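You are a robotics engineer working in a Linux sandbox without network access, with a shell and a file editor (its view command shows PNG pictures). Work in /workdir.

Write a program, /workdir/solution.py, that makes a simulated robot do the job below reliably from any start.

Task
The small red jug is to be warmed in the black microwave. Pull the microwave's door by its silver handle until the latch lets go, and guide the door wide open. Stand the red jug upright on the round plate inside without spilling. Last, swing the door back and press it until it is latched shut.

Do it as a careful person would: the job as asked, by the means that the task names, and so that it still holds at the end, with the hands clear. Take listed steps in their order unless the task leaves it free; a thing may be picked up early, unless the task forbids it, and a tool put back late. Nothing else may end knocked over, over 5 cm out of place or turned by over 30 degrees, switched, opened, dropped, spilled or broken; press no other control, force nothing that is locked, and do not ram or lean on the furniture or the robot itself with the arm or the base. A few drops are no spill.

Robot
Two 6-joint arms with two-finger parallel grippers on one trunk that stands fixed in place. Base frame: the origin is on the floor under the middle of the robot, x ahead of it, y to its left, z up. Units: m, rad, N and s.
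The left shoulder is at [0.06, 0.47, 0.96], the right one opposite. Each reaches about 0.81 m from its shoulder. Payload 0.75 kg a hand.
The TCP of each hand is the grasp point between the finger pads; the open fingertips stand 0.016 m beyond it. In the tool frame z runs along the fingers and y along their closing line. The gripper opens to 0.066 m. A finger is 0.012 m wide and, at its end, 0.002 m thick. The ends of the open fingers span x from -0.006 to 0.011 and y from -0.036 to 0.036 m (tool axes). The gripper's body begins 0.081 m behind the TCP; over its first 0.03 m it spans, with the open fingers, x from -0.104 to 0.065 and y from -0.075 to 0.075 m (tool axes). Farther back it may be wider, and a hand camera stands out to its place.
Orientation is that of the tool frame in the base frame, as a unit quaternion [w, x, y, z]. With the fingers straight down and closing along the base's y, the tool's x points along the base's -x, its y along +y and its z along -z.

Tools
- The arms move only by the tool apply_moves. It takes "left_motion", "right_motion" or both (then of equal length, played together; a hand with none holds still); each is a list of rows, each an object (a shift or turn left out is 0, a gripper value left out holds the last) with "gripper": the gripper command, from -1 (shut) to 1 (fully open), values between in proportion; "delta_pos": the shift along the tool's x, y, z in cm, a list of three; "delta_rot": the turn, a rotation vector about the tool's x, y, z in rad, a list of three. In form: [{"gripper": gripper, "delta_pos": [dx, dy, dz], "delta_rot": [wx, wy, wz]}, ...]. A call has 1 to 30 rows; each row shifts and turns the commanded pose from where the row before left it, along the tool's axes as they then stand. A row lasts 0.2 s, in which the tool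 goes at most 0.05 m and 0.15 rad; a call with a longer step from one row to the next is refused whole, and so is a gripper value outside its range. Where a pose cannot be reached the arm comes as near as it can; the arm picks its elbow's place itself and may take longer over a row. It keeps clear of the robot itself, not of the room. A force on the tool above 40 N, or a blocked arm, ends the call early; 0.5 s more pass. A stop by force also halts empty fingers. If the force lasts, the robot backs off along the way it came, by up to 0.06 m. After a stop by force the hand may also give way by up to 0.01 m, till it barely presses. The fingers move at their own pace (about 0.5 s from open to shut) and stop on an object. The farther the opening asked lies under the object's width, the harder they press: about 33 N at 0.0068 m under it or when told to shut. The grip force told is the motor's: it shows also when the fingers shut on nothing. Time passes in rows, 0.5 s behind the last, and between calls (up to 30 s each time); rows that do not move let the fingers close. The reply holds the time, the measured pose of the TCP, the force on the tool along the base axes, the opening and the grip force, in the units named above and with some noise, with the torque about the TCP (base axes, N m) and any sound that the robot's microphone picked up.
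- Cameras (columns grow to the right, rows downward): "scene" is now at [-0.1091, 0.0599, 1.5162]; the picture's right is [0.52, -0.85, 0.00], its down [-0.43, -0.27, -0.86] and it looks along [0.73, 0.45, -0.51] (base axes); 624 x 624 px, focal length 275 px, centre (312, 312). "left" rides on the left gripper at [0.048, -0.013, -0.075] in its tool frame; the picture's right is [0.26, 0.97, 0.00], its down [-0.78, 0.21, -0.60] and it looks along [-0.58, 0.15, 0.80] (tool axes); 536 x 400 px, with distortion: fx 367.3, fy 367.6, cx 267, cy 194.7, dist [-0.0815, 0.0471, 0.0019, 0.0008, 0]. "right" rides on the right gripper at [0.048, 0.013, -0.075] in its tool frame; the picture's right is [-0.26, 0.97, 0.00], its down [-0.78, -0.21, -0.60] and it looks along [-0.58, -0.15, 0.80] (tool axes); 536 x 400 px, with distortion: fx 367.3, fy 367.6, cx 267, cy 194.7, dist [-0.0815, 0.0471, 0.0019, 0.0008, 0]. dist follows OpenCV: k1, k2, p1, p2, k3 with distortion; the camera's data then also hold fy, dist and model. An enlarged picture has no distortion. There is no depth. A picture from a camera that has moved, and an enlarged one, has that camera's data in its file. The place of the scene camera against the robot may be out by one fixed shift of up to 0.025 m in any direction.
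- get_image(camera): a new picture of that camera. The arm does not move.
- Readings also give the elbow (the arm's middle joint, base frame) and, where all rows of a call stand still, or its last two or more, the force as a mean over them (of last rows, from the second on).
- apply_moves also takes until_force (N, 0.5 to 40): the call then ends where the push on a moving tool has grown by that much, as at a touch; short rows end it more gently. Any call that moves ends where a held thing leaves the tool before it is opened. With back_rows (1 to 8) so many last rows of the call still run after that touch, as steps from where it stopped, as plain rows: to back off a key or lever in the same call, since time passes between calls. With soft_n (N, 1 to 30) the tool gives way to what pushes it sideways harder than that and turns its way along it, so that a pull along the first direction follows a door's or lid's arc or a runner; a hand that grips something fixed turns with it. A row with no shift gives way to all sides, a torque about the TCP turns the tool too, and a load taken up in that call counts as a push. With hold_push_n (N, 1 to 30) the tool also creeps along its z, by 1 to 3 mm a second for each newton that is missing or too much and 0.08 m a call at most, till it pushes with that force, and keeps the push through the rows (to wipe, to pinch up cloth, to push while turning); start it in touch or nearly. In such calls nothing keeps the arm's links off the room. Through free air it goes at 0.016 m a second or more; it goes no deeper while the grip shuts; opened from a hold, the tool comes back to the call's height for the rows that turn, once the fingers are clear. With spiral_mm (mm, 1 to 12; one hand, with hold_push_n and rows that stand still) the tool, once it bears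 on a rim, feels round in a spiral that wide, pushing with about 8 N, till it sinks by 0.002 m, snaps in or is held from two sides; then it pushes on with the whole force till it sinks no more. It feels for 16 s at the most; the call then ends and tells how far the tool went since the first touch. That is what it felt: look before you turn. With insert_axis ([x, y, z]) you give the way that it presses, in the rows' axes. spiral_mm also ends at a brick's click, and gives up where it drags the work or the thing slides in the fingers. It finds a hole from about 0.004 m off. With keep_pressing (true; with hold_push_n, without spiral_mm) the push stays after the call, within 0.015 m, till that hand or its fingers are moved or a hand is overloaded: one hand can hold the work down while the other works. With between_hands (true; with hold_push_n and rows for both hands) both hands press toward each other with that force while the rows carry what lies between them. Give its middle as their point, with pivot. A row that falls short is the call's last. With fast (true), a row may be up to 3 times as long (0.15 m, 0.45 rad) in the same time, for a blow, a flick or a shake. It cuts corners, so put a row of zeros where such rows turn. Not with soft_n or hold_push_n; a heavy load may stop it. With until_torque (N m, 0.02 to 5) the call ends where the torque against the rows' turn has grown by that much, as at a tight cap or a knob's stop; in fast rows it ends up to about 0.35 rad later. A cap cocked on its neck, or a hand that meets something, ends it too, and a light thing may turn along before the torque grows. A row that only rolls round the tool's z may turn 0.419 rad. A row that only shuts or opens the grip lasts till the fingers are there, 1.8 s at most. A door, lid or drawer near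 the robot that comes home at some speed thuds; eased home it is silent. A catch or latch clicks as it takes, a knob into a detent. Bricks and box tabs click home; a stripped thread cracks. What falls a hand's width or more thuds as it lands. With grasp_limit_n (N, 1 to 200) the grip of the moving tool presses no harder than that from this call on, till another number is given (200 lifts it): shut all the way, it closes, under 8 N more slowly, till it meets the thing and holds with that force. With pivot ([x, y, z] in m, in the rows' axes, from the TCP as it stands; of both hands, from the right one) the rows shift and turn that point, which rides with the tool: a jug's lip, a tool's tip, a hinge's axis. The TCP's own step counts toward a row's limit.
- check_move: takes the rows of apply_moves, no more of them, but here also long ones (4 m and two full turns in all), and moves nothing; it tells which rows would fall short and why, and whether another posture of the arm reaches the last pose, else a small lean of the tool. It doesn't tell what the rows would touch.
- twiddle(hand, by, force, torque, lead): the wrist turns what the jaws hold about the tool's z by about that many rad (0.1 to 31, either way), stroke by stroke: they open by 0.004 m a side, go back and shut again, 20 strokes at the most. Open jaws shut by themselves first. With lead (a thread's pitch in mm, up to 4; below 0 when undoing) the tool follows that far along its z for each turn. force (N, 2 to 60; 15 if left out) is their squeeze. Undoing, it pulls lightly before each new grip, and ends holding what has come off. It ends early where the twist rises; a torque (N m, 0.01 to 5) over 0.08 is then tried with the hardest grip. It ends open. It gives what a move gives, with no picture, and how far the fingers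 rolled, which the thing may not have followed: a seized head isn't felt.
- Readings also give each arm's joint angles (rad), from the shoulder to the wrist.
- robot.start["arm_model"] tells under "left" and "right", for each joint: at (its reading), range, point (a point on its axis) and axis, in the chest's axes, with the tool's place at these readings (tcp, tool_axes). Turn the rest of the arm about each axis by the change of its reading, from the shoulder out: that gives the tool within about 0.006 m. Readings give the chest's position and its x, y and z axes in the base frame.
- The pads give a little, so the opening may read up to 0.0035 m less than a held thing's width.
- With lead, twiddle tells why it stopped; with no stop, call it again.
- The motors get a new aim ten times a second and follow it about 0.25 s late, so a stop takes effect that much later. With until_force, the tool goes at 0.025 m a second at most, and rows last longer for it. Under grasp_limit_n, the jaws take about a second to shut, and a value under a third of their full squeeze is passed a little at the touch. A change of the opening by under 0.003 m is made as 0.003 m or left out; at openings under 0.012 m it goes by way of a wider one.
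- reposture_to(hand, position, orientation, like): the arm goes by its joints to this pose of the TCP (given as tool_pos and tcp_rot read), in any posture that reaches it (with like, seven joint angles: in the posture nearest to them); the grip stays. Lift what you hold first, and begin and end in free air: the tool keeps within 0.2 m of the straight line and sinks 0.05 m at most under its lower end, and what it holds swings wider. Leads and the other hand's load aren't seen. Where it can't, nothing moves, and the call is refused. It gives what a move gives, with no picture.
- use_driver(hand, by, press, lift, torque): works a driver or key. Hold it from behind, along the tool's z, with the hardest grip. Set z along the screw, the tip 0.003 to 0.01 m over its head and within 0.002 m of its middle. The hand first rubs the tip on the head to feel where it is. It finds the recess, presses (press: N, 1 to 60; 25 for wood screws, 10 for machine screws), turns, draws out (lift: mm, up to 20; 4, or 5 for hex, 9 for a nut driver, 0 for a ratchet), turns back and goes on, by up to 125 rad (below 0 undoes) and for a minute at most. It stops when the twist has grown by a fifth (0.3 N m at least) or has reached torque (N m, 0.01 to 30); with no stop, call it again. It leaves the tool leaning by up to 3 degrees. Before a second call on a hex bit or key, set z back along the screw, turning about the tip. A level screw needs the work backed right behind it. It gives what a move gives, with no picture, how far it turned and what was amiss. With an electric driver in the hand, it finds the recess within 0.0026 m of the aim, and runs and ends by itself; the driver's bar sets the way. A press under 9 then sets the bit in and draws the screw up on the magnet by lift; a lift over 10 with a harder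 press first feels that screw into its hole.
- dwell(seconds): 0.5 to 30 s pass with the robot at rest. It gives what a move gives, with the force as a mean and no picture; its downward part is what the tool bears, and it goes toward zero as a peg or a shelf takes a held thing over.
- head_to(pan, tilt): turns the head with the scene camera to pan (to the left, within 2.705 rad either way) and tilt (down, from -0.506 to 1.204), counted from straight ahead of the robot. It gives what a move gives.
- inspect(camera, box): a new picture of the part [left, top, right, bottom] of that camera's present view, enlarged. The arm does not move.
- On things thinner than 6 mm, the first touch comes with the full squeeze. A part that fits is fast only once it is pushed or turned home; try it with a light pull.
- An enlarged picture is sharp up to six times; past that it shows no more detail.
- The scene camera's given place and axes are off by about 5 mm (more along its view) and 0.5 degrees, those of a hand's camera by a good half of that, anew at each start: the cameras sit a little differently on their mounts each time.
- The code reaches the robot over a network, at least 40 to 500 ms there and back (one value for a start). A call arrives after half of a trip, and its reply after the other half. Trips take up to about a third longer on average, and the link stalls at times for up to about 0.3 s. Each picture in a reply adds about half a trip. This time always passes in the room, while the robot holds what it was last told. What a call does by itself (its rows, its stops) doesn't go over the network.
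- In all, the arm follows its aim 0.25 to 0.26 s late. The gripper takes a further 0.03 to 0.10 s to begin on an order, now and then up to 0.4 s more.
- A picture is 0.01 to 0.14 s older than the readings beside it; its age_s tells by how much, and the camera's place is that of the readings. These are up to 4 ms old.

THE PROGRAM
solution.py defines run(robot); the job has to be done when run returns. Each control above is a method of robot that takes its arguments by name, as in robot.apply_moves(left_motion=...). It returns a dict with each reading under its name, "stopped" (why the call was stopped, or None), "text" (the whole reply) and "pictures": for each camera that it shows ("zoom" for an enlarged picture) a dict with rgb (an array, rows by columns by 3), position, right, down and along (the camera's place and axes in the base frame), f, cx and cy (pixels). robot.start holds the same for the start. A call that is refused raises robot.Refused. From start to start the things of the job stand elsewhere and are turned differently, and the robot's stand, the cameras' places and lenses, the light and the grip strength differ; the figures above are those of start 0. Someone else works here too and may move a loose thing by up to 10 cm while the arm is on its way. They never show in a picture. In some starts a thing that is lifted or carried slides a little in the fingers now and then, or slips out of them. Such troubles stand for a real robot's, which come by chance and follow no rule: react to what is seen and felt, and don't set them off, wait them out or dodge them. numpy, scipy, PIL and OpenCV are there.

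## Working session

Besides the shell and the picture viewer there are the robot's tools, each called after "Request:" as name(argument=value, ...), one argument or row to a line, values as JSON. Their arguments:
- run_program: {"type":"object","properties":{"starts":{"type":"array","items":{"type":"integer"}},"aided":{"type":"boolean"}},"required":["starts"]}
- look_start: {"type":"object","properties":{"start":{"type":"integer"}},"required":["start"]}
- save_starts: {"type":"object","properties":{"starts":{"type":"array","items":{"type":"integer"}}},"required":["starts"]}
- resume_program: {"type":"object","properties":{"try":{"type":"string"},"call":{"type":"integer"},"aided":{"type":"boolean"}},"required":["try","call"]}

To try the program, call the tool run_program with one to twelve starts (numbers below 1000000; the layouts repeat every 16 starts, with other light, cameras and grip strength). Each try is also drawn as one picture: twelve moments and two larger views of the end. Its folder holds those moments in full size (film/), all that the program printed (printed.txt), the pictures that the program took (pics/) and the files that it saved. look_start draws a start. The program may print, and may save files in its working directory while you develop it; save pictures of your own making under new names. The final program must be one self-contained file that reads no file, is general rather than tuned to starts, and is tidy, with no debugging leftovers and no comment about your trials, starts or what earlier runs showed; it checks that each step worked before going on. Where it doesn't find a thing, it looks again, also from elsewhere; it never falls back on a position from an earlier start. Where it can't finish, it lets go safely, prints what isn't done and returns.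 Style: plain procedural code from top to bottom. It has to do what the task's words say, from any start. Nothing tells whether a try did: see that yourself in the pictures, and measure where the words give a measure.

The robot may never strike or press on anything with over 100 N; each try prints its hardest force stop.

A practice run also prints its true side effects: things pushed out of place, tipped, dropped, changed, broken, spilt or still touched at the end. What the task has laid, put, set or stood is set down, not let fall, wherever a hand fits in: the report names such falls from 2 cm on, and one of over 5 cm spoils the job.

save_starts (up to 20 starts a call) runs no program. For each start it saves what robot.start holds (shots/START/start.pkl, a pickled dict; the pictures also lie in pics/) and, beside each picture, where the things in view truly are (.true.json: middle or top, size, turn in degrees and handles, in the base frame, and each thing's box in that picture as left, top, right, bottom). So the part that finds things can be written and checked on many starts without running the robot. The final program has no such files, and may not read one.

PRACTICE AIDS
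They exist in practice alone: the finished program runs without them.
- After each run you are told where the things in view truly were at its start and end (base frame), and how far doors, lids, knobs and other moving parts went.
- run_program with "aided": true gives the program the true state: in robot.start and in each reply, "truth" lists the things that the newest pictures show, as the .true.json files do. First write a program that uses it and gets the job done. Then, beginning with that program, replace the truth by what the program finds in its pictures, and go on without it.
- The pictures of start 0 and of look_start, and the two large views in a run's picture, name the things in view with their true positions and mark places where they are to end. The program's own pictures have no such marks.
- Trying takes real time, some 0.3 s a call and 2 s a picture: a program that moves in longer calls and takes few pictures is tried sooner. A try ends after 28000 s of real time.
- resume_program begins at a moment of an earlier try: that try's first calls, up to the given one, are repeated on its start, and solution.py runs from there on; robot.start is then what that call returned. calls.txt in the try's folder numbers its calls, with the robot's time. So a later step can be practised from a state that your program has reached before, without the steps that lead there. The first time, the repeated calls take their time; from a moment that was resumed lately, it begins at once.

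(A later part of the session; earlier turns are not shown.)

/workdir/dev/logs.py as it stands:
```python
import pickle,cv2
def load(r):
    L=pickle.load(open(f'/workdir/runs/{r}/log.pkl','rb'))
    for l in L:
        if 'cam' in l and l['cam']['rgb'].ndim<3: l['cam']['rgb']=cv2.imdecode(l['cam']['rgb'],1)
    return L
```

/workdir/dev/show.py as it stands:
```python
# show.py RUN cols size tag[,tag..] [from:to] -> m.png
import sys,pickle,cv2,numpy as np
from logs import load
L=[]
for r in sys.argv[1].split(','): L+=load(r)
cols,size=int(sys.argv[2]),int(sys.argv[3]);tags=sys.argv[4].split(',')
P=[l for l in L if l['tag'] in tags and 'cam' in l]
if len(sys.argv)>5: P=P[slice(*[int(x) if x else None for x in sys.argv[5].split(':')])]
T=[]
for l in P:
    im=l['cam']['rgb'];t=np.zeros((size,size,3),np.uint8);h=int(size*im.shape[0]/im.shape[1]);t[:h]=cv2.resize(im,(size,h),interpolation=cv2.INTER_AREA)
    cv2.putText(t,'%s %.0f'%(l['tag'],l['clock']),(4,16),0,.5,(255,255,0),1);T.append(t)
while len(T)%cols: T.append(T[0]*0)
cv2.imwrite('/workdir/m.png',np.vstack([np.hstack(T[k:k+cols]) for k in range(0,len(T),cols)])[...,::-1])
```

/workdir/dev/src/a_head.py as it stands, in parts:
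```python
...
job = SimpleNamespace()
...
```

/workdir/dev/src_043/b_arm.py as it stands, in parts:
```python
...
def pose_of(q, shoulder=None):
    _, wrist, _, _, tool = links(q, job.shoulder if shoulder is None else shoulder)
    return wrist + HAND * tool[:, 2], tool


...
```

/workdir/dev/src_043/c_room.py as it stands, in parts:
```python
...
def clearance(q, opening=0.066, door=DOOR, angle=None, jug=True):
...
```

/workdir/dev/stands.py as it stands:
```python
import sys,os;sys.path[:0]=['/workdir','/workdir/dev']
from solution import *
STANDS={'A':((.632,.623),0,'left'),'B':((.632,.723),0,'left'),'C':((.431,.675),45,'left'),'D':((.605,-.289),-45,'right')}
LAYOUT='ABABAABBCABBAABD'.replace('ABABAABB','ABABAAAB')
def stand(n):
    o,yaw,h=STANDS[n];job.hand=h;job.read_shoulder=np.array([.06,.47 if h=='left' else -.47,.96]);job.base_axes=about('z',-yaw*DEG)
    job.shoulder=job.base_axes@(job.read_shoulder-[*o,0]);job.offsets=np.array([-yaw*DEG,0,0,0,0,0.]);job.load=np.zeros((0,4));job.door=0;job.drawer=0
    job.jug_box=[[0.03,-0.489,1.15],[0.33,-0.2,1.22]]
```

```bash
cd /workdir; grep -hE ' (armed|at end|leaning|lane) ' runs/041_start85/trace.txt runs/046_start130/trace.txt runs/046_start153/trace.txt runs/046_start135/trace.txt| cut -c1-150; for r in runs/04[0126]_*; do echo -n "${r#runs/} "; grep -m1 -E '^[0-9]+ armed ' $r/trace.txt | cut -c1-60 | tr '\n' ' '; echo; done | grep armed; cd dev; python3 show.py 046_start130,041_start85 5 380 leaning,"at end",armed,lane,swept
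```

```text
129 leaning (0.0087, 33.3) 0.074 [0.0011 0.001  0.0001]
143 at end [-0.0003 -0.0001  0.0004]
233 leaning (0.0084, 32.3) 0.074 [-0.0001  0.001   0.0002]
246 at end [-0.0007  0.0008 -0.0004]
253 armed (0.0114, 33.2) 0.78648907
268 lane (0.0114, 33.0) [0.0009 0.0002 0.0004]
287 armed (0.0, 22.4) 0.13080522
128 leaning (0.0083, 30.3) 0.074 [-0.      0.0026  0.0003]
140 at end [-0.      0.     -0.0002]
148 armed (0.0104, 29.9) 0.72818995 6.474
161 lane (0.0104, 29.6) [-0.0005 -0.0002 -0.0001]
182 armed (0.0, 21.6) 0.10880642 -5.41
126 leaning (0.0084, 33.2) 0.074 [ 0.0015  0.0005 -0.0011]
140 at end [ 0.0008 -0.0011  0.001 ]
147 armed (0.0126, 32.9) 0.60684055 17.52
159 lane (0.0126, 32.7) [ 0.0023  0.0011 -0.0003]
186 armed (0.0123, 32.9) 0.733509 17.4
197 armed (0.0123, 33.4) 0.6047397 17.13
208 armed (0.012, 33.0) 0.68469626 17.32
218 armed (0.0118, 33.0) 0.6779626 17.4
120 leaning (0.0, 18.9) 0.074 [ 0.0607 -0.0006 -0.0323]
137 leaning (0.016, 0.1) 0.0899 [ 0.0677 -0.0023 -0.0792]
194 leaning (0.0086, 24.3) 0.074 [0.001  0.0003 0.0013]
205 at end [-0.0003 -0.0002  0.001 ]
212 armed (0.0124, 24.3) 0.8190525 7.545
224 lane (0.0124, 24.0) [-0.0006  0.0005  0.0008]
240 armed (0.0122, 24.2) 0.80647683 16.85
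040_start66 181 armed (0.0112, 30.1) 0.6244755 [ 0.0014 -0.0012  0.1481] 
040_start67 184 armed (0.012, 32.9) 0.621094 [ 0.0002 -0.0024  0.1479] 
040_start69 184 armed (0.0123, 27.3) 0.6406144 [-0.0012 -0.0013  0.1477] 
040_start70 144 armed (0.0126, 30.8) 0.58823407 [ 0.0089 -0.0005  0.1493 
040_start71 144 armed (0.0122, 32.8) 0.44073334 [0.0118 0.0017 0.1498] 
040_start73 156 armed (0.012, 25.9) -0.0062111802 [0.007 0.    0.149] 
040_start76 141 armed (0.0125, 32.8) 0.6009549 [ 0.0035 -0.0012  0.1484] 
040_start78 165 armed (0.0122, 27.8) 0.28811312 [ 0.013  -0.0014  0.15   
040_start80 147 armed (0.0126, 27.7) 0.5325325 [-0.0036 -0.0027  0.1473] 
040_start92 140 armed (0.0125, 33.2) -0.0062111802 [0.007 0.    0.149] 
041_start105 156 armed (0.0122, 33.2) 0.8075639 
041_start108 150 armed (0.0118, 28.2) 0.77825564 
041_start124 139 armed (0.0118, 32.9) 0.81298417 
041_start81 173 armed (0.0122, 28.7) 0.7958555 
041_start82 178 armed (0.0122, 33.2) 0.8389649 
041_start85 253 armed (0.0114, 33.2) 0.78648907 
041_start89 142 armed (0.0122, 26.5) 0.77796066 
041_start94 154 armed (0.012, 33.2) 0.79335254 
041_start96 172 armed (0.0122, 32.9) 0.8014636 
042_start101 141 armed (0.0122, 33.3) 0.80095184 
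042_start106 178 armed (0.0122, 32.8) 0.82039505 
042_start112 170 armed (0.0122, 22.0) 0.78403074 
042_start121 150 armed (0.0122, 29.7) 0.7932114 
042_start140 193 armed (0.0121, 32.0) 0.7946507 
042_start83 152 armed (0.0123, 24.3) 0.7903505 
042_start86 152 armed (0.0121, 22.4) 0.7985428 
042_start87 174 armed (0.0122, 33.5) 0.7929134 
042_start91 164 armed (0.012, 32.8) 0.8004524 
046_start128 146 armed (0.0119, 33.5) 0.84924734 9.908 
046_start130 148 armed (0.0104, 29.9) 0.72818995 6.474 
046_start133 148 armed (0.0119, 31.5) 0.78366023 3.322 
046_start134 140 armed (0.0119, 32.5) 0.78379107 6.318 
046_start135 212 armed (0.0124, 24.3) 0.8190525 7.545 
046_start137 138 armed (0.0122, 33.1) 0.8219898 7.923 
046_start153 147 armed (0.0126, 32.9) 0.60684055 17.52 
046_start156 143 armed (0.0122, 32.9) 0.7800948 3.606 
046_start169 150 armed (0.0122, 31.3) 0.7927581 10.32 
```

View /workdir/m.png

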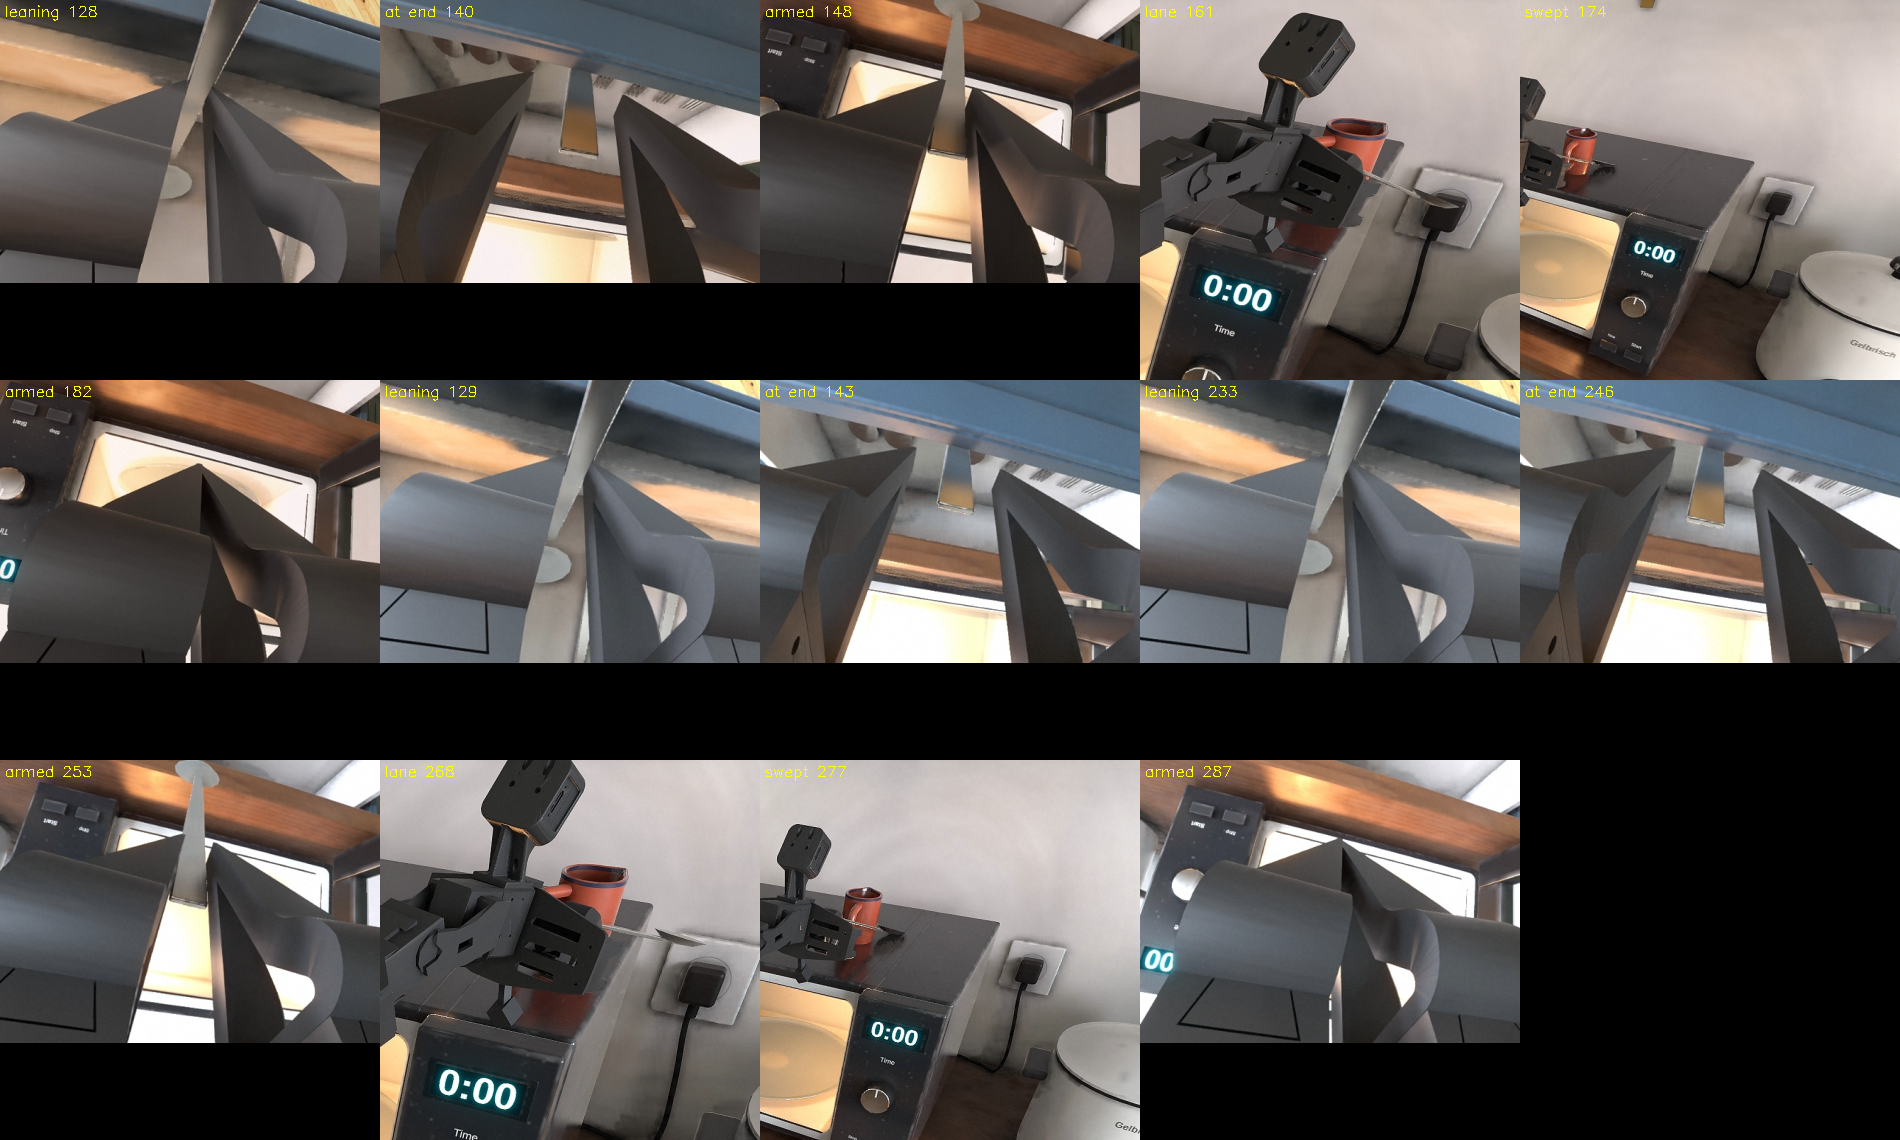

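View /workdir/runs/046_start143/film.png

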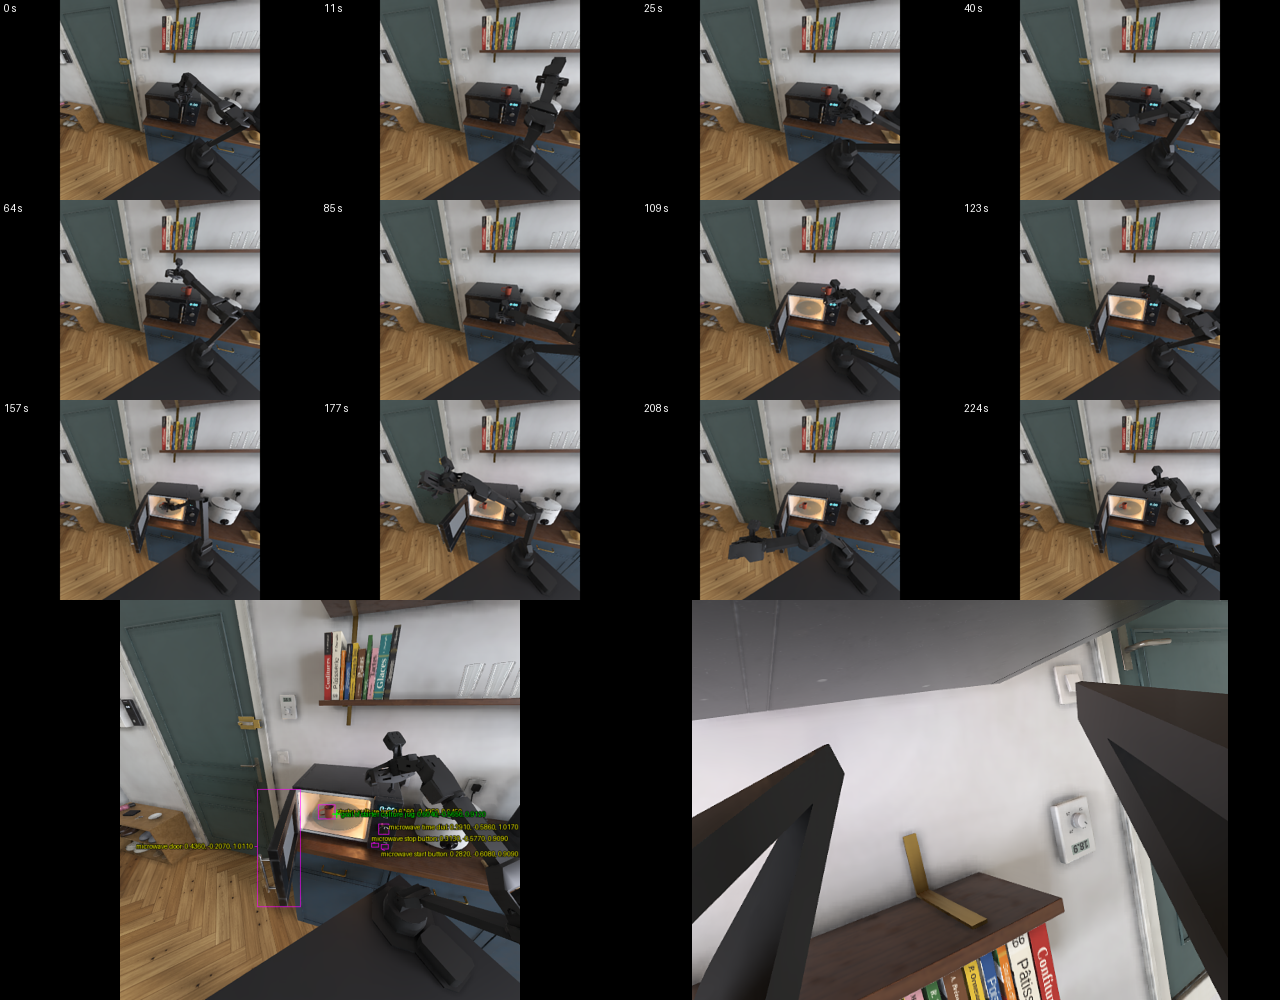

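```bash
cd /workdir/dev; python3 - <<'E'
from stands import *
from logs import load
import pickle
np.set_printoptions(precision=3,suppress=True,linewidth=200)
r='046_start143'
L=load(r)
vars(job).update(pickle.load(open(f'/workdir/runs/{r}/state_open.pkl','rb')))
for l in L:
    if l['clock'] and l['clock']>94:
        d=[t for t in (l.get('truth') or []) if 'door' in t['name']]
        if l['tag']=='move':
            q=l['qm']+job.offsets
            print(l['clock'],'move',pose_of(q)[0],q,np.round(clearance(q,jug=False),3),l['F'])
        elif d: print('     ',l['clock'],l['tag'],{k:v for k,v in d[0].items() if k in('turned_to','angle','at','joint','open')} or d[0])
E
```

```text
96.3 move [-0.348 -0.007  1.   ] [ 2.02   0.674  0.942 -0.744  1.773  1.851] -0.016 [-6.8, -22.2, 0.2]
      96.3 swung {'name': 'microwave door', 'centre': [0.445, -0.19, 1.011], 'handles': [[0.347, -0.054, 1.011]], 'moves': 'turns', 'axis': [0.0, 0.0, -1.0], 'pivot': [0.605, -0.289, 1.005], 'now': 81.2, 'shut_open': [0.0, 100.0]}
97.5 move [-0.348 -0.007  1.   ] [ 2.02   0.674  0.942 -0.744  1.773  1.85 ] -0.016 [6.1, 16.1, 3.3]
98.9 move [-0.349 -0.007  1.   ] [ 2.022  0.673  0.942 -0.74   1.774  1.851] -0.015 [6.3, 20.0, 3.8]
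101.2 move [-0.388 -0.014  1.039] [ 2.091  0.748  0.675 -0.765  1.954  1.774] 0.002 [-6.6, -30.4, -9.3]
      101.2 snapshot open {'name': 'microwave door', 'centre': [0.442, -0.196, 1.011], 'handles': [[0.339, -0.063, 1.011]], 'moves': 'turns', 'axis': [0.0, 0.0, -1.0], 'pivot': [0.605, -0.289, 1.005], 'now': 79.2, 'shut_open': [0.0, 100.0]}
      101.2 jug {'name': 'microwave door', 'centre': [0.442, -0.196, 1.011], 'handles': [[0.339, -0.063, 1.011]], 'moves': 'turns', 'axis': [0.0, 0.0, -1.0], 'pivot': [0.605, -0.289, 1.005], 'now': 79.2, 'shut_open': [0.0, 100.0]}
109.2 move [-0.079 -0.374  1.18 ] [ 0.646 -0.934  2.075 -0.018  1.139  0.015] 0.052 [4.6, 1.2, 10.6]
110.9 move [-0.037 -0.426  1.238] [ 0.317 -0.935  1.993  0.03   1.006 -0.03 ] 0.077 [-1.9, 3.2, -9.3]
      110.9 ahead {'name': 'microwave door', 'centre': [0.442, -0.196, 1.011], 'handles': [[0.339, -0.063, 1.011]], 'moves': 'turns', 'axis': [0.0, 0.0, -1.0], 'pivot': [0.605, -0.289, 1.005], 'now': 79.2, 'shut_open': [0.0, 100.0]}
      110.9 yaw {'name': 'microwave door', 'centre': [0.442, -0.196, 1.011], 'handles': [[0.339, -0.063, 1.011]], 'moves': 'turns', 'axis': [0.0, 0.0, -1.0], 'pivot': [0.605, -0.289, 1.005], 'now': 79.2, 'shut_open': [0.0, 100.0]}
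      110.9 plan {'name': 'microwave door', 'centre': [0.442, -0.196, 1.011], 'handles': [[0.339, -0.063, 1.011]], 'moves': 'turns', 'axis': [0.0, 0.0, -1.0], 'pivot': [0.605, -0.289, 1.005], 'now': 79.2, 'shut_open': [0.0, 100.0]}
113.8 move [ 0.011 -0.38   1.225] [ 0.997 -0.685  2.025 -1.032  1.159  1.12 ] 0.063 [1.1, -3.1, 6.4]
      113.8 settle {'name': 'microwave door', 'centre': [0.442, -0.196, 1.011], 'handles': [[0.339, -0.063, 1.011]], 'moves': 'turns', 'axis': [0.0, 0.0, -1.0], 'pivot': [0.605, -0.289, 1.005], 'now': 79.2, 'shut_open': [0.0, 100.0]}
      113.8 like {'name': 'microwave door', 'centre': [0.442, -0.196, 1.011], 'handles': [[0.339, -0.063, 1.011]], 'moves': 'turns', 'axis': [0.0, 0.0, -1.0], 'pivot': [0.605, -0.289, 1.005], 'now': 79.2, 'shut_open': [0.0, 100.0]}
117.0 move [ 0.068 -0.381  1.205] [ 0.738 -0.575  2.032 -0.972  0.88   1.08 ] 0.029 [-0.2, 3.1, 6.4]
      117.0 settle {'name': 'microwave door', 'centre': [0.442, -0.196, 1.011], 'handles': [[0.339, -0.063, 1.011]], 'moves': 'turns', 'axis': [0.0, 0.0, -1.0], 'pivot': [0.605, -0.289, 1.005], 'now': 79.2, 'shut_open': [0.0, 100.0]}
      117.0 like {'name': 'microwave door', 'centre': [0.442, -0.196, 1.011], 'handles': [[0.339, -0.063, 1.011]], 'moves': 'turns', 'axis': [0.0, 0.0, -1.0], 'pivot': [0.605, -0.289, 1.005], 'now': 79.2, 'shut_open': [0.0, 100.0]}
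120.7 move [ 0.115 -0.381  1.186] [ 0.598 -0.453  2.011 -0.966  0.712  1.084] 0.004 [-9.4, 4.1, -6.9]
      120.7 settle {'name': 'microwave door', 'centre': [0.442, -0.196, 1.011], 'handles': [[0.339, -0.063, 1.011]], 'moves': 'turns', 'axis': [0.0, 0.0, -1.0], 'pivot': [0.605, -0.289, 1.005], 'now': 79.2, 'shut_open': [0.0, 100.0]}
      120.7 at jug {'name': 'microwave door', 'centre': [0.442, -0.196, 1.011], 'handles': [[0.339, -0.063, 1.011]], 'moves': 'turns', 'axis': [0.0, 0.0, -1.0], 'pivot': [0.605, -0.289, 1.005], 'now': 79.2, 'shut_open': [0.0, 100.0]}
123.4 move [ 0.115 -0.381  1.187] [ 0.599 -0.452  2.009 -0.967  0.712  1.085] 0.004 [-9.0, 0.3, 0.0]
      123.4 carry {'name': 'microwave door', 'centre': [0.442, -0.196, 1.011], 'handles': [[0.339, -0.063, 1.011]], 'moves': 'turns', 'axis': [0.0, 0.0, -1.0], 'pivot': [0.605, -0.289, 1.005], 'now': 79.2, 'shut_open': [0.0, 100.0]}
127.5 move [ 0.114 -0.382  1.213] [ 0.594 -0.451  1.917 -0.878  0.764  0.967] 0.031 [-9.6, 1.5, -12.5]
134.8 move [-0.061 -0.219  1.215] [ 0.974 -0.66   2.044 -0.006  0.56   0.002] 0.076 [-8.2, -1.2, -10.3]
141.0 move [-0.077 -0.195  0.985] [ 1.041 -0.367  2.675 -0.022 -0.364  0.013] 0.053 [0.5, -0.9, 7.0]
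      141.0 settle {'name': 'microwave door', 'centre': [0.442, -0.196, 1.011], 'handles': [[0.339, -0.063, 1.011]], 'moves': 'turns', 'axis': [0.0, 0.0, -1.0], 'pivot': [0.605, -0.289, 1.005], 'now': 79.2, 'shut_open': [0.0, 100.0]}
      141.0 mouth {'name': 'microwave door', 'centre': [0.442, -0.196, 1.011], 'handles': [[0.339, -0.063, 1.011]], 'moves': 'turns', 'axis': [0.0, 0.0, -1.0], 'pivot': [0.605, -0.289, 1.005], 'now': 79.2, 'shut_open': [0.0, 100.0]}
148.8 move [ 0.166 -0.157  0.964] [ 0.687  0.252  2.032 -0.004 -0.336  0.004] 0.02 [-16.3, 0.9, 0.5]
150.0 move [ 0.174 -0.15   0.964] [ 0.686  0.278  1.992 -0.015 -0.323  0.014] 0.02 [-15.1, 3.1, -0.2]
      150.0 inside {'name': 'microwave door', 'centre': [0.442, -0.196, 1.011], 'handles': [[0.339, -0.063, 1.011]], 'moves': 'turns', 'axis': [0.0, 0.0, -1.0], 'pivot': [0.605, -0.289, 1.005], 'now': 79.2, 'shut_open': [0.0, 100.0]}
152.0 move [ 0.175 -0.149  0.963] [ 0.686  0.284  1.988 -0.019 -0.33   0.018] 0.019 [-6.5, 2.1, 3.5]
153.3 move [ 0.175 -0.149  0.961] [ 0.686  0.291  1.991 -0.019 -0.347  0.015] 0.017 [4.2, 0.9, 5.2]
      153.3 down {'name': 'microwave door', 'centre': [0.442, -0.196, 1.011], 'handles': [[0.339, -0.063, 1.011]], 'moves': 'turns', 'axis': [0.0, 0.0, -1.0], 'pivot': [0.605, -0.289, 1.005], 'now': 79.2, 'shut_open': [0.0, 100.0]}
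154.8 move [ 0.176 -0.151  0.958] [ 0.685  0.297  1.996  0.004 -0.356 -0.008] 0.013 [1.7, -1.4, 4.8]
      154.8 down {'name': 'microwave door', 'centre': [0.442, -0.196, 1.011], 'handles': [[0.339, -0.063, 1.011]], 'moves': 'turns', 'axis': [0.0, 0.0, -1.0], 'pivot': [0.605, -0.289, 1.005], 'now': 79.2, 'shut_open': [0.0, 100.0]}
156.0 move [ 0.176 -0.151  0.954] [ 0.684  0.305  1.999 -0.003 -0.363 -0.001] 0.01 [4.5, -0.1, 5.2]
      156.0 down {'name': 'microwave door', 'centre': [0.442, -0.196, 1.011], 'handles': [[0.339, -0.063, 1.011]], 'moves': 'turns', 'axis': [0.0, 0.0, -1.0], 'pivot': [0.605, -0.289, 1.005], 'now': 79.2, 'shut_open': [0.0, 100.0]}
157.1 move [ 0.176 -0.151  0.951] [ 0.684  0.311  2.     0.003 -0.368 -0.007] 0.007 [4.9, -0.4, 5.5]
      157.1 down {'name': 'microwave door', 'centre': [0.442, -0.196, 1.011], 'handles': [[0.339, -0.063, 1.011]], 'moves': 'turns', 'axis': [0.0, 0.0, -1.0], 'pivot': [0.605, -0.289, 1.005], 'now': 79.2, 'shut_open': [0.0, 100.0]}
158.3 move [ 0.176 -0.151  0.949] [ 0.685  0.315  2.003  0.005 -0.375 -0.009] 0.005 [3.1, -0.4, 6.4]
      158.3 down {'name': 'microwave door', 'centre': [0.442, -0.196, 1.011], 'handles': [[0.339, -0.063, 1.011]], 'moves': 'turns', 'axis': [0.0, 0.0, -1.0], 'pivot': [0.605, -0.289, 1.005], 'now': 79.2, 'shut_open': [0.0, 100.0]}
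159.5 move [ 0.176 -0.151  0.949] [ 0.685  0.319  2.004  0.009 -0.389 -0.01 ] 0.004 [2.3, -0.4, 7.8]
      159.5 down {'name': 'microwave door', 'centre': [0.442, -0.196, 1.011], 'handles': [[0.339, -0.063, 1.011]], 'moves': 'turns', 'axis': [0.0, 0.0, -1.0], 'pivot': [0.605, -0.289, 1.005], 'now': 79.2, 'shut_open': [0.0, 100.0]}
160.7 move [ 0.176 -0.151  0.949] [ 0.685  0.319  2.004  0.007 -0.391 -0.006] 0.004 [-2.5, -0.7, -3.8]
162.1 move [ 0.176 -0.151  0.949] [ 0.685  0.319  2.004  0.008 -0.387 -0.01 ] 0.004 [-2.3, -2.2, -4.0]
      162.1 released {'name': 'microwave door', 'centre': [0.442, -0.196, 1.011], 'handles': [[0.339, -0.063, 1.011]], 'moves': 'turns', 'axis': [0.0, 0.0, -1.0], 'pivot': [0.605, -0.289, 1.005], 'now': 79.2, 'shut_open': [0.0, 100.0]}
165.9 move [ 0.115 -0.196  0.966] [ 0.688  0.086  2.284 -0.017 -0.435  0.009] 0.019 [13.7, 0.1, -3.1]
      165.9 ahead {'name': 'microwave door', 'centre': [0.442, -0.196, 1.011], 'handles': [[0.339, -0.063, 1.011]], 'moves': 'turns', 'axis': [0.0, 0.0, -1.0], 'pivot': [0.605, -0.289, 1.005], 'now': 79.2, 'shut_open': [0.0, 100.0]}
169.9 move [-0.074 -0.196  0.986] [ 1.035 -0.365  2.675 -0.015 -0.368  0.011] 0.053 [14.6, 2.3, -4.3]
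      169.9 snapshot placed {'name': 'microwave door', 'centre': [0.442, -0.196, 1.011], 'handles': [[0.339, -0.063, 1.011]], 'moves': 'turns', 'axis': [0.0, 0.0, -1.0], 'pivot': [0.605, -0.289, 1.005], 'now': 79.2, 'shut_open': [0.0, 100.0]}
177.3 move [-0.354  0.017  1.358] [ 1.891  0.081  0.962 -0.492  0.842  1.132] 0.167 [-5.4, -15.9, -18.2]
180.7 move [-0.387 -0.014  1.037] [ 2.092  0.726  0.72  -0.763  1.928  1.772] -0.0 [-3.7, -18.5, -5.1]
181.9 move [-0.384 -0.014  1.036] [ 2.09   0.738  0.708 -0.775  1.941  1.773] -0.002 [-7.1, -28.3, -7.7]
      181.9 settle {'name': 'microwave door', 'centre': [0.437, -0.206, 1.011], 'handles': [[0.326, -0.079, 1.011]], 'moves': 'turns', 'axis': [0.0, 0.0, -1.0], 'pivot': [0.605, -0.289, 1.005], 'now': 75.7, 'shut_open': [0.0, 100.0]}
184.3 move [-0.351 -0.01   1.005] [ 2.029  0.648  0.969 -0.74   1.758  1.835] -0.014 [6.6, 27.5, 4.3]
185.9 move [-0.349 -0.009  1.001] [ 2.027  0.663  0.959 -0.75   1.767  1.844] -0.015 [-9.5, -22.8, -4.7]
187.1 move [-0.348 -0.008  1.   ] [ 2.025  0.669  0.955 -0.752  1.768  1.845] -0.016 [-8.3, -20.8, -4.1]
      187.1 settle {'name': 'microwave door', 'centre': [0.436, -0.207, 1.011], 'handles': [[0.325, -0.081, 1.011]], 'moves': 'turns', 'axis': [0.0, 0.0, -1.0], 'pivot': [0.605, -0.289, 1.005], 'now': 75.4, 'shut_open': [0.0, 100.0]}
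189.0 move [-0.345 -0.007  1.   ] [ 2.019  0.673  0.948 -0.756  1.772  1.844] -0.018 [-7.1, -21.8, -4.2]
      189.0 handle {'name': 'microwave door', 'centre': [0.436, -0.207, 1.011], 'handles': [[0.325, -0.081, 1.011]], 'moves': 'turns', 'axis': [0.0, 0.0, -1.0], 'pivot': [0.605, -0.289, 1.005], 'now': 75.4, 'shut_open': [0.0, 100.0]}
190.2 move [-0.344 -0.007  1.001] [ 2.019  0.671  0.952 -0.758  1.773  1.846] -0.019 [-1.1, -5.2, -3.3]
191.8 move [-0.344 -0.008  0.999] [ 2.017  0.669  0.958 -0.755  1.77   1.846] -0.02 [5.2, 16.7, 2.2]
194.1 move [-0.382 -0.013  1.037] [ 2.085  0.749  0.688 -0.783  1.955  1.762] -0.005 [-6.0, -28.8, -8.9]
195.9 move [-0.383 -0.013  1.038] [ 2.085  0.741  0.696 -0.777  1.945  1.765] -0.004 [6.8, 26.0, 3.5]
197.6 move [-0.384 -0.011  1.034] [ 2.086  0.742  0.709 -0.774  1.928  1.773] -0.002 [-6.1, -28.2, -7.3]
      197.6 settle {'name': 'microwave door', 'centre': [0.436, -0.207, 1.011], 'handles': [[0.325, -0.081, 1.011]], 'moves': 'turns', 'axis': [0.0, 0.0, -1.0], 'pivot': [0.605, -0.289, 1.005], 'now': 75.4, 'shut_open': [0.0, 100.0]}
200.0 move [-0.347 -0.006  0.999] [ 2.021  0.671  0.952 -0.751  1.76   1.836] -0.018 [7.9, 29.0, 3.4]
201.3 move [-0.348 -0.007  1.001] [ 2.023  0.666  0.956 -0.75   1.762  1.849] -0.016 [2.2, 5.1, -5.1]
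      201.3 settle {'name': 'microwave door', 'centre': [0.436, -0.207, 1.011], 'handles': [[0.324, -0.081, 1.011]], 'moves': 'turns', 'axis': [0.0, 0.0, -1.0], 'pivot': [0.605, -0.289, 1.005], 'now': 75.3, 'shut_open': [0.0, 100.0]}
203.2 move [-0.349 -0.007  1.002] [ 2.024  0.665  0.951 -0.748  1.767  1.85 ] -0.015 [4.6, 11.3, -2.4]
      203.2 handle {'name': 'microwave door', 'centre': [0.436, -0.207, 1.011], 'handles': [[0.324, -0.081, 1.011]], 'moves': 'turns', 'axis': [0.0, 0.0, -1.0], 'pivot': [0.605, -0.289, 1.005], 'now': 75.3, 'shut_open': [0.0, 100.0]}
204.4 move [-0.349 -0.007  1.002] [ 2.024  0.666  0.949 -0.747  1.769  1.857] -0.015 [3.1, 9.3, 0.7]
205.9 move [-0.349 -0.008  1.002] [ 2.025  0.663  0.955 -0.749  1.765  1.859] -0.015 [2.7, 9.2, 1.2]
208.2 move [-0.386 -0.014  1.04 ] [ 2.092  0.742  0.688 -0.777  1.952  1.775] -0.0 [-6.1, -30.4, -9.1]
209.4 move [-0.383 -0.013  1.035] [ 2.087  0.741  0.709 -0.776  1.936  1.773] -0.003 [7.7, 33.5, 6.9]
      209.4 settle {'name': 'microwave door', 'centre': [0.436, -0.207, 1.011], 'handles': [[0.324, -0.081, 1.011]], 'moves': 'turns', 'axis': [0.0, 0.0, -1.0], 'pivot': [0.605, -0.289, 1.005], 'now': 75.3, 'shut_open': [0.0, 100.0]}
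211.6 move [-0.349 -0.007  1.   ] [ 2.025  0.673  0.946 -0.751  1.771  1.842] -0.015 [7.9, 28.4, 3.1]
      211.6 settle {'name': 'microwave door', 'centre': [0.436, -0.207, 1.011], 'handles': [[0.324, -0.081, 1.011]], 'moves': 'turns', 'axis': [0.0, 0.0, -1.0], 'pivot': [0.605, -0.289, 1.005], 'now': 75.3, 'shut_open': [0.0, 100.0]}
213.2 move [-0.349 -0.007  1.   ] [ 2.025  0.666  0.959 -0.75   1.759  1.849] -0.015 [4.7, 15.0, -1.7]
      213.2 handle {'name': 'microwave door', 'centre': [0.436, -0.207, 1.011], 'handles': [[0.324, -0.081, 1.011]], 'moves': 'turns', 'axis': [0.0, 0.0, -1.0], 'pivot': [0.605, -0.289, 1.005], 'now': 75.3, 'shut_open': [0.0, 100.0]}
214.3 move [-0.349 -0.007  1.   ] [ 2.024  0.665  0.959 -0.748  1.76   1.849] -0.016 [3.5, 12.9, 3.2]
215.8 move [-0.349 -0.007  1.   ] [ 2.025  0.665  0.96  -0.748  1.76   1.85 ] -0.015 [3.2, 11.5, 2.8]
218.1 move [-0.387 -0.014  1.037] [ 2.092  0.745  0.693 -0.774  1.947  1.772] -0.0 [-5.6, -29.5, -8.5]
      218.1 FAILED {'name': 'microwave door', 'centre': [0.436, -0.207, 1.011], 'handles': [[0.324, -0.081, 1.011]], 'moves': 'turns', 'axis': [0.0, 0.0, -1.0], 'pivot': [0.605, -0.289, 1.005], 'now': 75.3, 'shut_open': [0.0, 100.0]}
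223.4 move [-0.05  -0.359  1.262] [ 0.588 -0.815  1.84   0.034  1.079 -0.042] 0.102 [4.5, 0.4, 11.9]
```

```bash
cd /workdir/dev/src; cat f_oven.py
```

```text
# ---------------------------------------------------------------- where the oven and the hand truly are

MARKS = {'clock': np.array([0, -0.4297, 1.1091]), 'time': np.array([0, -0.4312, 1.0684]),
         'keys': np.array([0, -0.4308, 0.9302]), 'logo': np.array([0, -0.1794, 0.8972])}
# Places of the TCP with yaw, pitch and roll in degrees, from which the hand's camera sees the lettering.
VIEWS = [(-0.23, -0.43, 1.02, 5, 35, 0), (-0.28, -0.36, 1.04, -10, 45, 0), (-0.16, -0.18, 1.08, -50, 60, 0),
         (-0.14, -0.54, 0.97, 40, 30, 0), (-0.2, -0.54, 1.21, 15, 25, -80), (-0.16, -0.35, 1.04, -30, 45, 0),
         (-0.14, -0.44, 1.1, 5, 60, 0), (-0.14, -0.35, 0.93, -40, 10, 0), (-0.2, -0.34, 1.13, 5, 70, 40),
         (-0.24, -0.16, 1.04, 10, 15, 80), (-0.23, -0.44, 0.98, 35, 30, 40), (-0.12, -0.44, 1.06, 45, 30, 40),
         (-0.23, -0.33, 0.93, -45, 25, -40)]
# How far off the six joints, the shoulder's place and the camera's mount are likely to be.
LIKELY = np.r_[np.radians([3, 0.4, 0.5, 2, 1.5, 1.5]), 0.015, 0.015, 0.002, [0.004] * 3, [0.005] * 3]


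def lettering(name):
    """The look of a mark on the oven's front, a pixel to the millimetre."""
    half_w, half_h = {'clock': (36, 15), 'time': (18, 10), 'keys': (38, 9), 'logo': (40, 11)}[name]
    x, y = np.meshgrid(np.arange(-half_w, half_w + 1.0), np.arange(-half_h, half_h + 1.0))

    def bar(at, w, h):
        return np.clip(w + 0.5 - abs(x - at), 0, 1) * np.clip(h + 0.5 - abs(y), 0, 1)

    zeros = sum((np.hypot((x - at) / 7.5, y / 11) < 1) * (np.hypot((x - at) / 3, y / 7.5) > 1) for at in (-22, 7, 23))
    ink = {'clock': zeros + bar(-7.5, 2, 8) * (abs(y) > 2), 'time': bar(0, 9.5, 3),
           'keys': bar(-22, 6.5, 2) + bar(22, 9, 2.5), 'logo': bar(0, 32, 4)}[name]
    return cv2.GaussianBlur(ink.astype(np.float32), (0, 0), 1.2)


def find_mark(cam, name, leeway):
    """The pixel at which a mark shows, or None. In a wide search it may also show larger or smaller."""
    ink, fits = lettering(name), []
    half = np.array(ink.shape[::-1]) // 2
    for step in np.linspace(0.00086, 0.00114, 5) if leeway > 50 else [0.001]:
        picture, _ = flat_view(cam, MARKS[name], -step * Y, -step * Z, half + leeway)
        white = cv2.GaussianBlur(picture.min(2).astype(np.float32), (0, 0), 1.2)
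        grain = np.random.default_rng(0).normal(0, 2, white.shape).astype(np.float32)
        score, at = peak(cv2.matchTemplate(white + grain, ink, cv2.TM_CCOEFF_NORMED))
        fits.append((score, MARKS[name] - step * np.array([0, *at])))
    score, place = max(fits, key=lambda fit: fit[0])
    whole = flat_view(cam, place, -0.001 * Y, -0.001 * Z, half - 3)[1].all()
    return project(cam, place) if whole and score > (0.85 if name == 'logo' else 0.75) else None


def mark_misses(cam, seen):
    places = np.array([MARKS[name] for name in seen])
    grain = np.hypot(0.0005 * cam['f'] / np.linalg.norm(places - cam['position'], axis=1), 0.4)
    return ((project(cam, places) - list(seen.values())) / grain[:, None]).ravel()


def find_marks(cam, likely):
    """The marks that a picture shows, the camera's place as they tell it, and how badly they agree."""
    fitted, seen, cost = cam, {}, np.inf
    for name, leeway in (('clock', 70), ('time', 7), ('keys', 25), ('logo', 35), *((name, 4) for name in MARKS)):
        seen[name] = find_mark(fitted, name, leeway)
        if seen[name] is None:
            del seen[name]
        if 'clock' not in seen:
            return {}, cam, np.inf
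        fit = least_squares(lambda x: np.r_[mark_misses(nudged(cam, x * likely), seen), x], np.zeros(6))
        fitted, cost = nudged(cam, fit.x * likely), fit.cost
    return seen, fitted, cost


def spot_oven(scene):
    """The shift and turn from the scene camera's given frame to the oven's, found by its lit clock."""
    red, green, blue = cv2.split(scene['rgb'].astype(np.float32))
    dark_round = cv2.blur((scene['rgb'].max(2) < 110).astype(np.float32), (31, 31))
    glow = cv2.GaussianBlur(np.maximum(np.minimum(green, blue) - red, 0) * (blue > 150), (0, 0), 4) * dark_round ** 2
    for _ in range(3):
        pixel = cv2.minMaxLoc(glow)[3]
        cv2.circle(glow, pixel, 30, 0, -1)
        clock = point_at(scene, pixel, MARKS['clock'][2])
        zoom, fits = scene_zoom(scene, clock - 0.08 * Z, 125), []
        for yaw in np.arctan2(clock[1], clock[0]) + np.arange(-50, 51, 10) * DEG:
            cam = carried(zoom, MARKS['clock'] - about('z', -yaw) @ clock, about('z', -yaw))
            seen, fitted, cost = find_marks(cam, np.array([0.1, 0.1, 0.012, 0.008, 0.008, 0.15]))
            if len(seen) >= 3 and 'logo' in seen and cost < 25:
                fits.append((cost - 25 * len(seen), frame_between(zoom, fitted)))
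        if fits:
            return min(fits, key=lambda fit: fit[0])[1]
    return None


def take_arm(hand):
    job.hand = hand
    job.read_shoulder = np.array([0.06, 0.47 if hand == 'left' else -0.47, 0.96])
    job.shoulder, job.offsets, job.trim = job.read_shoulder, np.zeros(6), np.zeros((2, 6))
    job.lens = job.mount = relative({**job.robot.start['pictures'][hand], 'rgb': None}, read_pose(job.robot.start))
    start_afresh()


def find_oven():
    """Fold both arms out of the view, find the oven and take the arm that is nearer to it."""
    for hand, waist in (('left', 1.2), ('right', -1.2)):
        take_arm(hand)
        folded = np.array([waist, -0.4, 1.3, 0, 1.9, 0])
        follow(joint_ramp(job.q, np.r_[job.q[0], folded[1:]], folded), 0.04, 0.066)
    pan, tilt = job.reply['head pan, tilt']
    for turn, nod in ((0, 0), (0.25, 0.1), (-0.25, 0.1), (0.9, 0), (-0.9, 0)):
        job.robot.head_to(pan=pan + turn, tilt=tilt + nod)
        scene = job.robot.get_image(camera='scene')['pictures']['scene']
        job.scene_frame = spot_oven(scene)
        if job.scene_frame is not None:
            break
    require(job.scene_frame is not None, "the microwave wasn't found")
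    shift, turn = job.scene_frame
    job.scene = carried(scene, shift, turn)
    take_arm('left' if (MARKS['logo'] - shift) @ turn[:, 1] > 0 else 'right')
    job.offsets[0] = np.arctan2(turn[1, 0], turn[0, 0])
    job.base_axes = about('z', job.offsets[0])
    job.shoulder = np.r_[(turn @ job.read_shoulder + shift)[:2], job.read_shoulder[2]]
    job.q += job.offsets


def find_fingertips(cam):
    """Pairs of the open fingers' tips, in the tool's axes, and the pixels at which they show."""
    cam, tips = {**job.mount, 'rgb': cam['rgb']}, []
    for side in (-1, 1):
        tip = np.array([0.0025, 0.033 * side, FINGERTIP])
        slant = abs(tip[1] - cam['position'][1]) / 0.065
        score, place, _ = find_outline(cam, np.array([[11, -2], [0.5, -5], [0, 5], [9 * slant, 14]]),
                                       tip, side * Y, -X, (10, 10))
        if score > 0.6:
            tips.append((tip, project(cam, place)))
    return tips


def calibrate():
    """Fit the errors of the joints and of the hand's camera to its views of the fingers and the oven."""
    first, views, tips, errors = np.r_[job.offsets, job.shoulder, np.zeros(6)], [], [], np.zeros(15)

    def misses(errors):
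        offsets, shoulder, change = np.split(first + errors * LIKELY, [6, 9])
        lens = nudged(job.mount, change)
        return np.concatenate([mark_misses(carried(lens, *pose_of(q + offsets, shoulder)), seen) for q, seen in views]
                              + [(project(lens, tip) - pixel) / 1.2 for tip, pixel in tips] + [errors])

    for *place, yaw, pitch, roll in VIEWS:
        pose = np.array(place), facing(yaw * DEG, pitch * DEG, roll * DEG)
        q = solve(pose)
        if len(views) == 6 or q is None or abs(q[4]) < 0.35 or abs(q[3]) > 1.25 or clearance(q) < 0.04:
            continue
        follow(route(q), 0.04)
        cam = hand_picture()
        seen, _, cost = find_marks(cam, np.array([0.015] * 3 + [0.04] * 3))
        trace('view', place, list(seen), cost, cam=cam, seen=seen)
        if len(seen) < 2 or cost > 15:
            continue
        views.append((cam['q'], seen))
        errors = adopt(first, least_squares(misses, errors).x)
    require(len(views) >= 3, "the hand's camera didn't see the microwave's front")
    for yaw, pitch in ((0, 20), (-20, 15), (20, 25)):
        yaw = bearing([0.3, -0.3]) + yaw * DEG
        place = job.shoulder + 0.45 * heading(yaw) + 0.36 * Z
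        travel((place, facing(yaw, pitch * DEG)))
        cam = hand_picture()
        tips += find_fingertips(cam)
        trace('tips', len(tips), cam=cam)
        if len({tip[1] for tip, _ in tips}) == 2:
            break
    fit = least_squares(misses, errors, loss='soft_l1', f_scale=2)
    adopt(first, fit.x)
    trace('calibrated', fit.cost, np.degrees(fit.x[:6] * LIKELY[:6]), job.shoulder, fit.x[9:] * LIKELY[9:], fit.fun.round(1))
    require(len(tips) >= 2 and fit.cost < 100, "the pictures of the hand's camera don't agree")


def adopt(first, errors):
    offsets, job.shoulder, change = np.split(first + errors * LIKELY, [6, 9])
    job.q, job.offsets, job.lens = job.q + offsets - job.offsets, offsets, nudged(job.mount, change)
    return errors
```

```bash
cd /workdir/dev; python3 - <<'E'
from stands import *
from logs import load
import pickle
np.set_printoptions(precision=4,suppress=True,linewidth=200)
T=[]
for r in '046_start130 041_start85 040_start66 046_start128 046_start133 046_start137 046_start169 046_start135 046_start153 046_start156'.split():
    L=load(r)
    k=[i for i,l in enumerate(L) if l['tag']=='armed'][0]
    e=[l for l in L[:k] if l['tag']=='at end'][-1]
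    a=L[k]
    j=L.index(e) if False else max(i for i in range(k) if L[i]['tag']=='at end')
    print(r,[(l['clock'],l['w'][0]) for l in L[j:k] if l['tag']=='move'],[(t['centre'],t['tilt'],t['yaw']) for t in e['truth'] if 'spoon' in t['name'] and t['centre'][2]>.72],[(t['centre'],t['tilt'],t['yaw']) for t in a['truth'] if 'spoon' in t['name'] and t['centre'][2]>.72])
    t=np.vstack([cv2.resize(l['cam']['rgb'][40:280,170:370],None,fx=1.9,fy=1.9,interpolation=cv2.INTER_CUBIC) for l in (e,a)])
    cv2.putText(t,r+' %.4f'%a['shown'][0][0],(4,16),0,.5,(255,255,0),1);T.append(t)
cv2.imwrite('/workdir/m.png',np.vstack([np.hstack(T[:5]),np.hstack(T[5:])])[...,::-1])
E
```

```text
046_start130 [(141.7, 0.0104), (146.7, 0.0104), (147.6, 0.0104)] [([0.382, 0.375, 0.78], 63, -1.0)] [([0.439, 0.376, 0.978], 60, 0.0)]
041_start85 [(247.2, 0.0114), (252.1, 0.0114), (253.1, 0.0114)] [([0.383, 0.327, 0.779], 62, 3.0)] [([0.437, 0.331, 0.979], 57, 4.0)]
040_start66 [(174.2, 0.0115), (179.7, 0.0112), (180.8, 0.0112)] [([0.393, 0.372, 0.779], 62, -2.0)] [([0.453, 0.374, 0.98], 55, -1.0)]
046_start128 [(139.8, 0.0122), (144.6, 0.0119), (145.5, 0.0119)] [([0.383, 0.371, 0.778], 60, 0.0)] [([0.429, 0.375, 0.97], 61, 1.0)]
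046_start133 [(142.0, 0.0119), (147.1, 0.0119), (148.0, 0.0119)] [([0.387, 0.372, 0.777], 60, 0.0)] [([0.443, 0.37, 0.985], 53, -1.0)]
046_start137 [(132.8, 0.0122), (137.7, 0.0122), (138.5, 0.0122)] [([0.389, 0.372, 0.776], 59, -3.0)] [([0.44, 0.375, 0.973], 56, -2.0)]
046_start169 [(143.9, 0.0122), (148.8, 0.0122), (149.8, 0.0122)] [([0.386, 0.326, 0.777], 59, -2.0)] [([0.436, 0.329, 0.974], 59, -1.0)]
046_start135 [(205.9, 0.0124), (210.7, 0.0124), (211.6, 0.0124)] [([0.39, 0.472, 0.776], 59, 3.0)] [([0.44, 0.471, 0.975], 56, 1.0)]
046_start153 [(141.1, 0.012), (146.1, 0.0126), (146.9, 0.0126)] [([0.388, 0.373, 0.778], 61, -2.0)] [([0.423, 0.371, 0.959], 73, -2.0)]
046_start156 [(137.0, 0.0122), (141.9, 0.0122), (142.8, 0.0122)] [([0.392, 0.37, 0.775], 58, -1.0)] [([0.445, 0.374, 0.974], 55, -1.0)]
```

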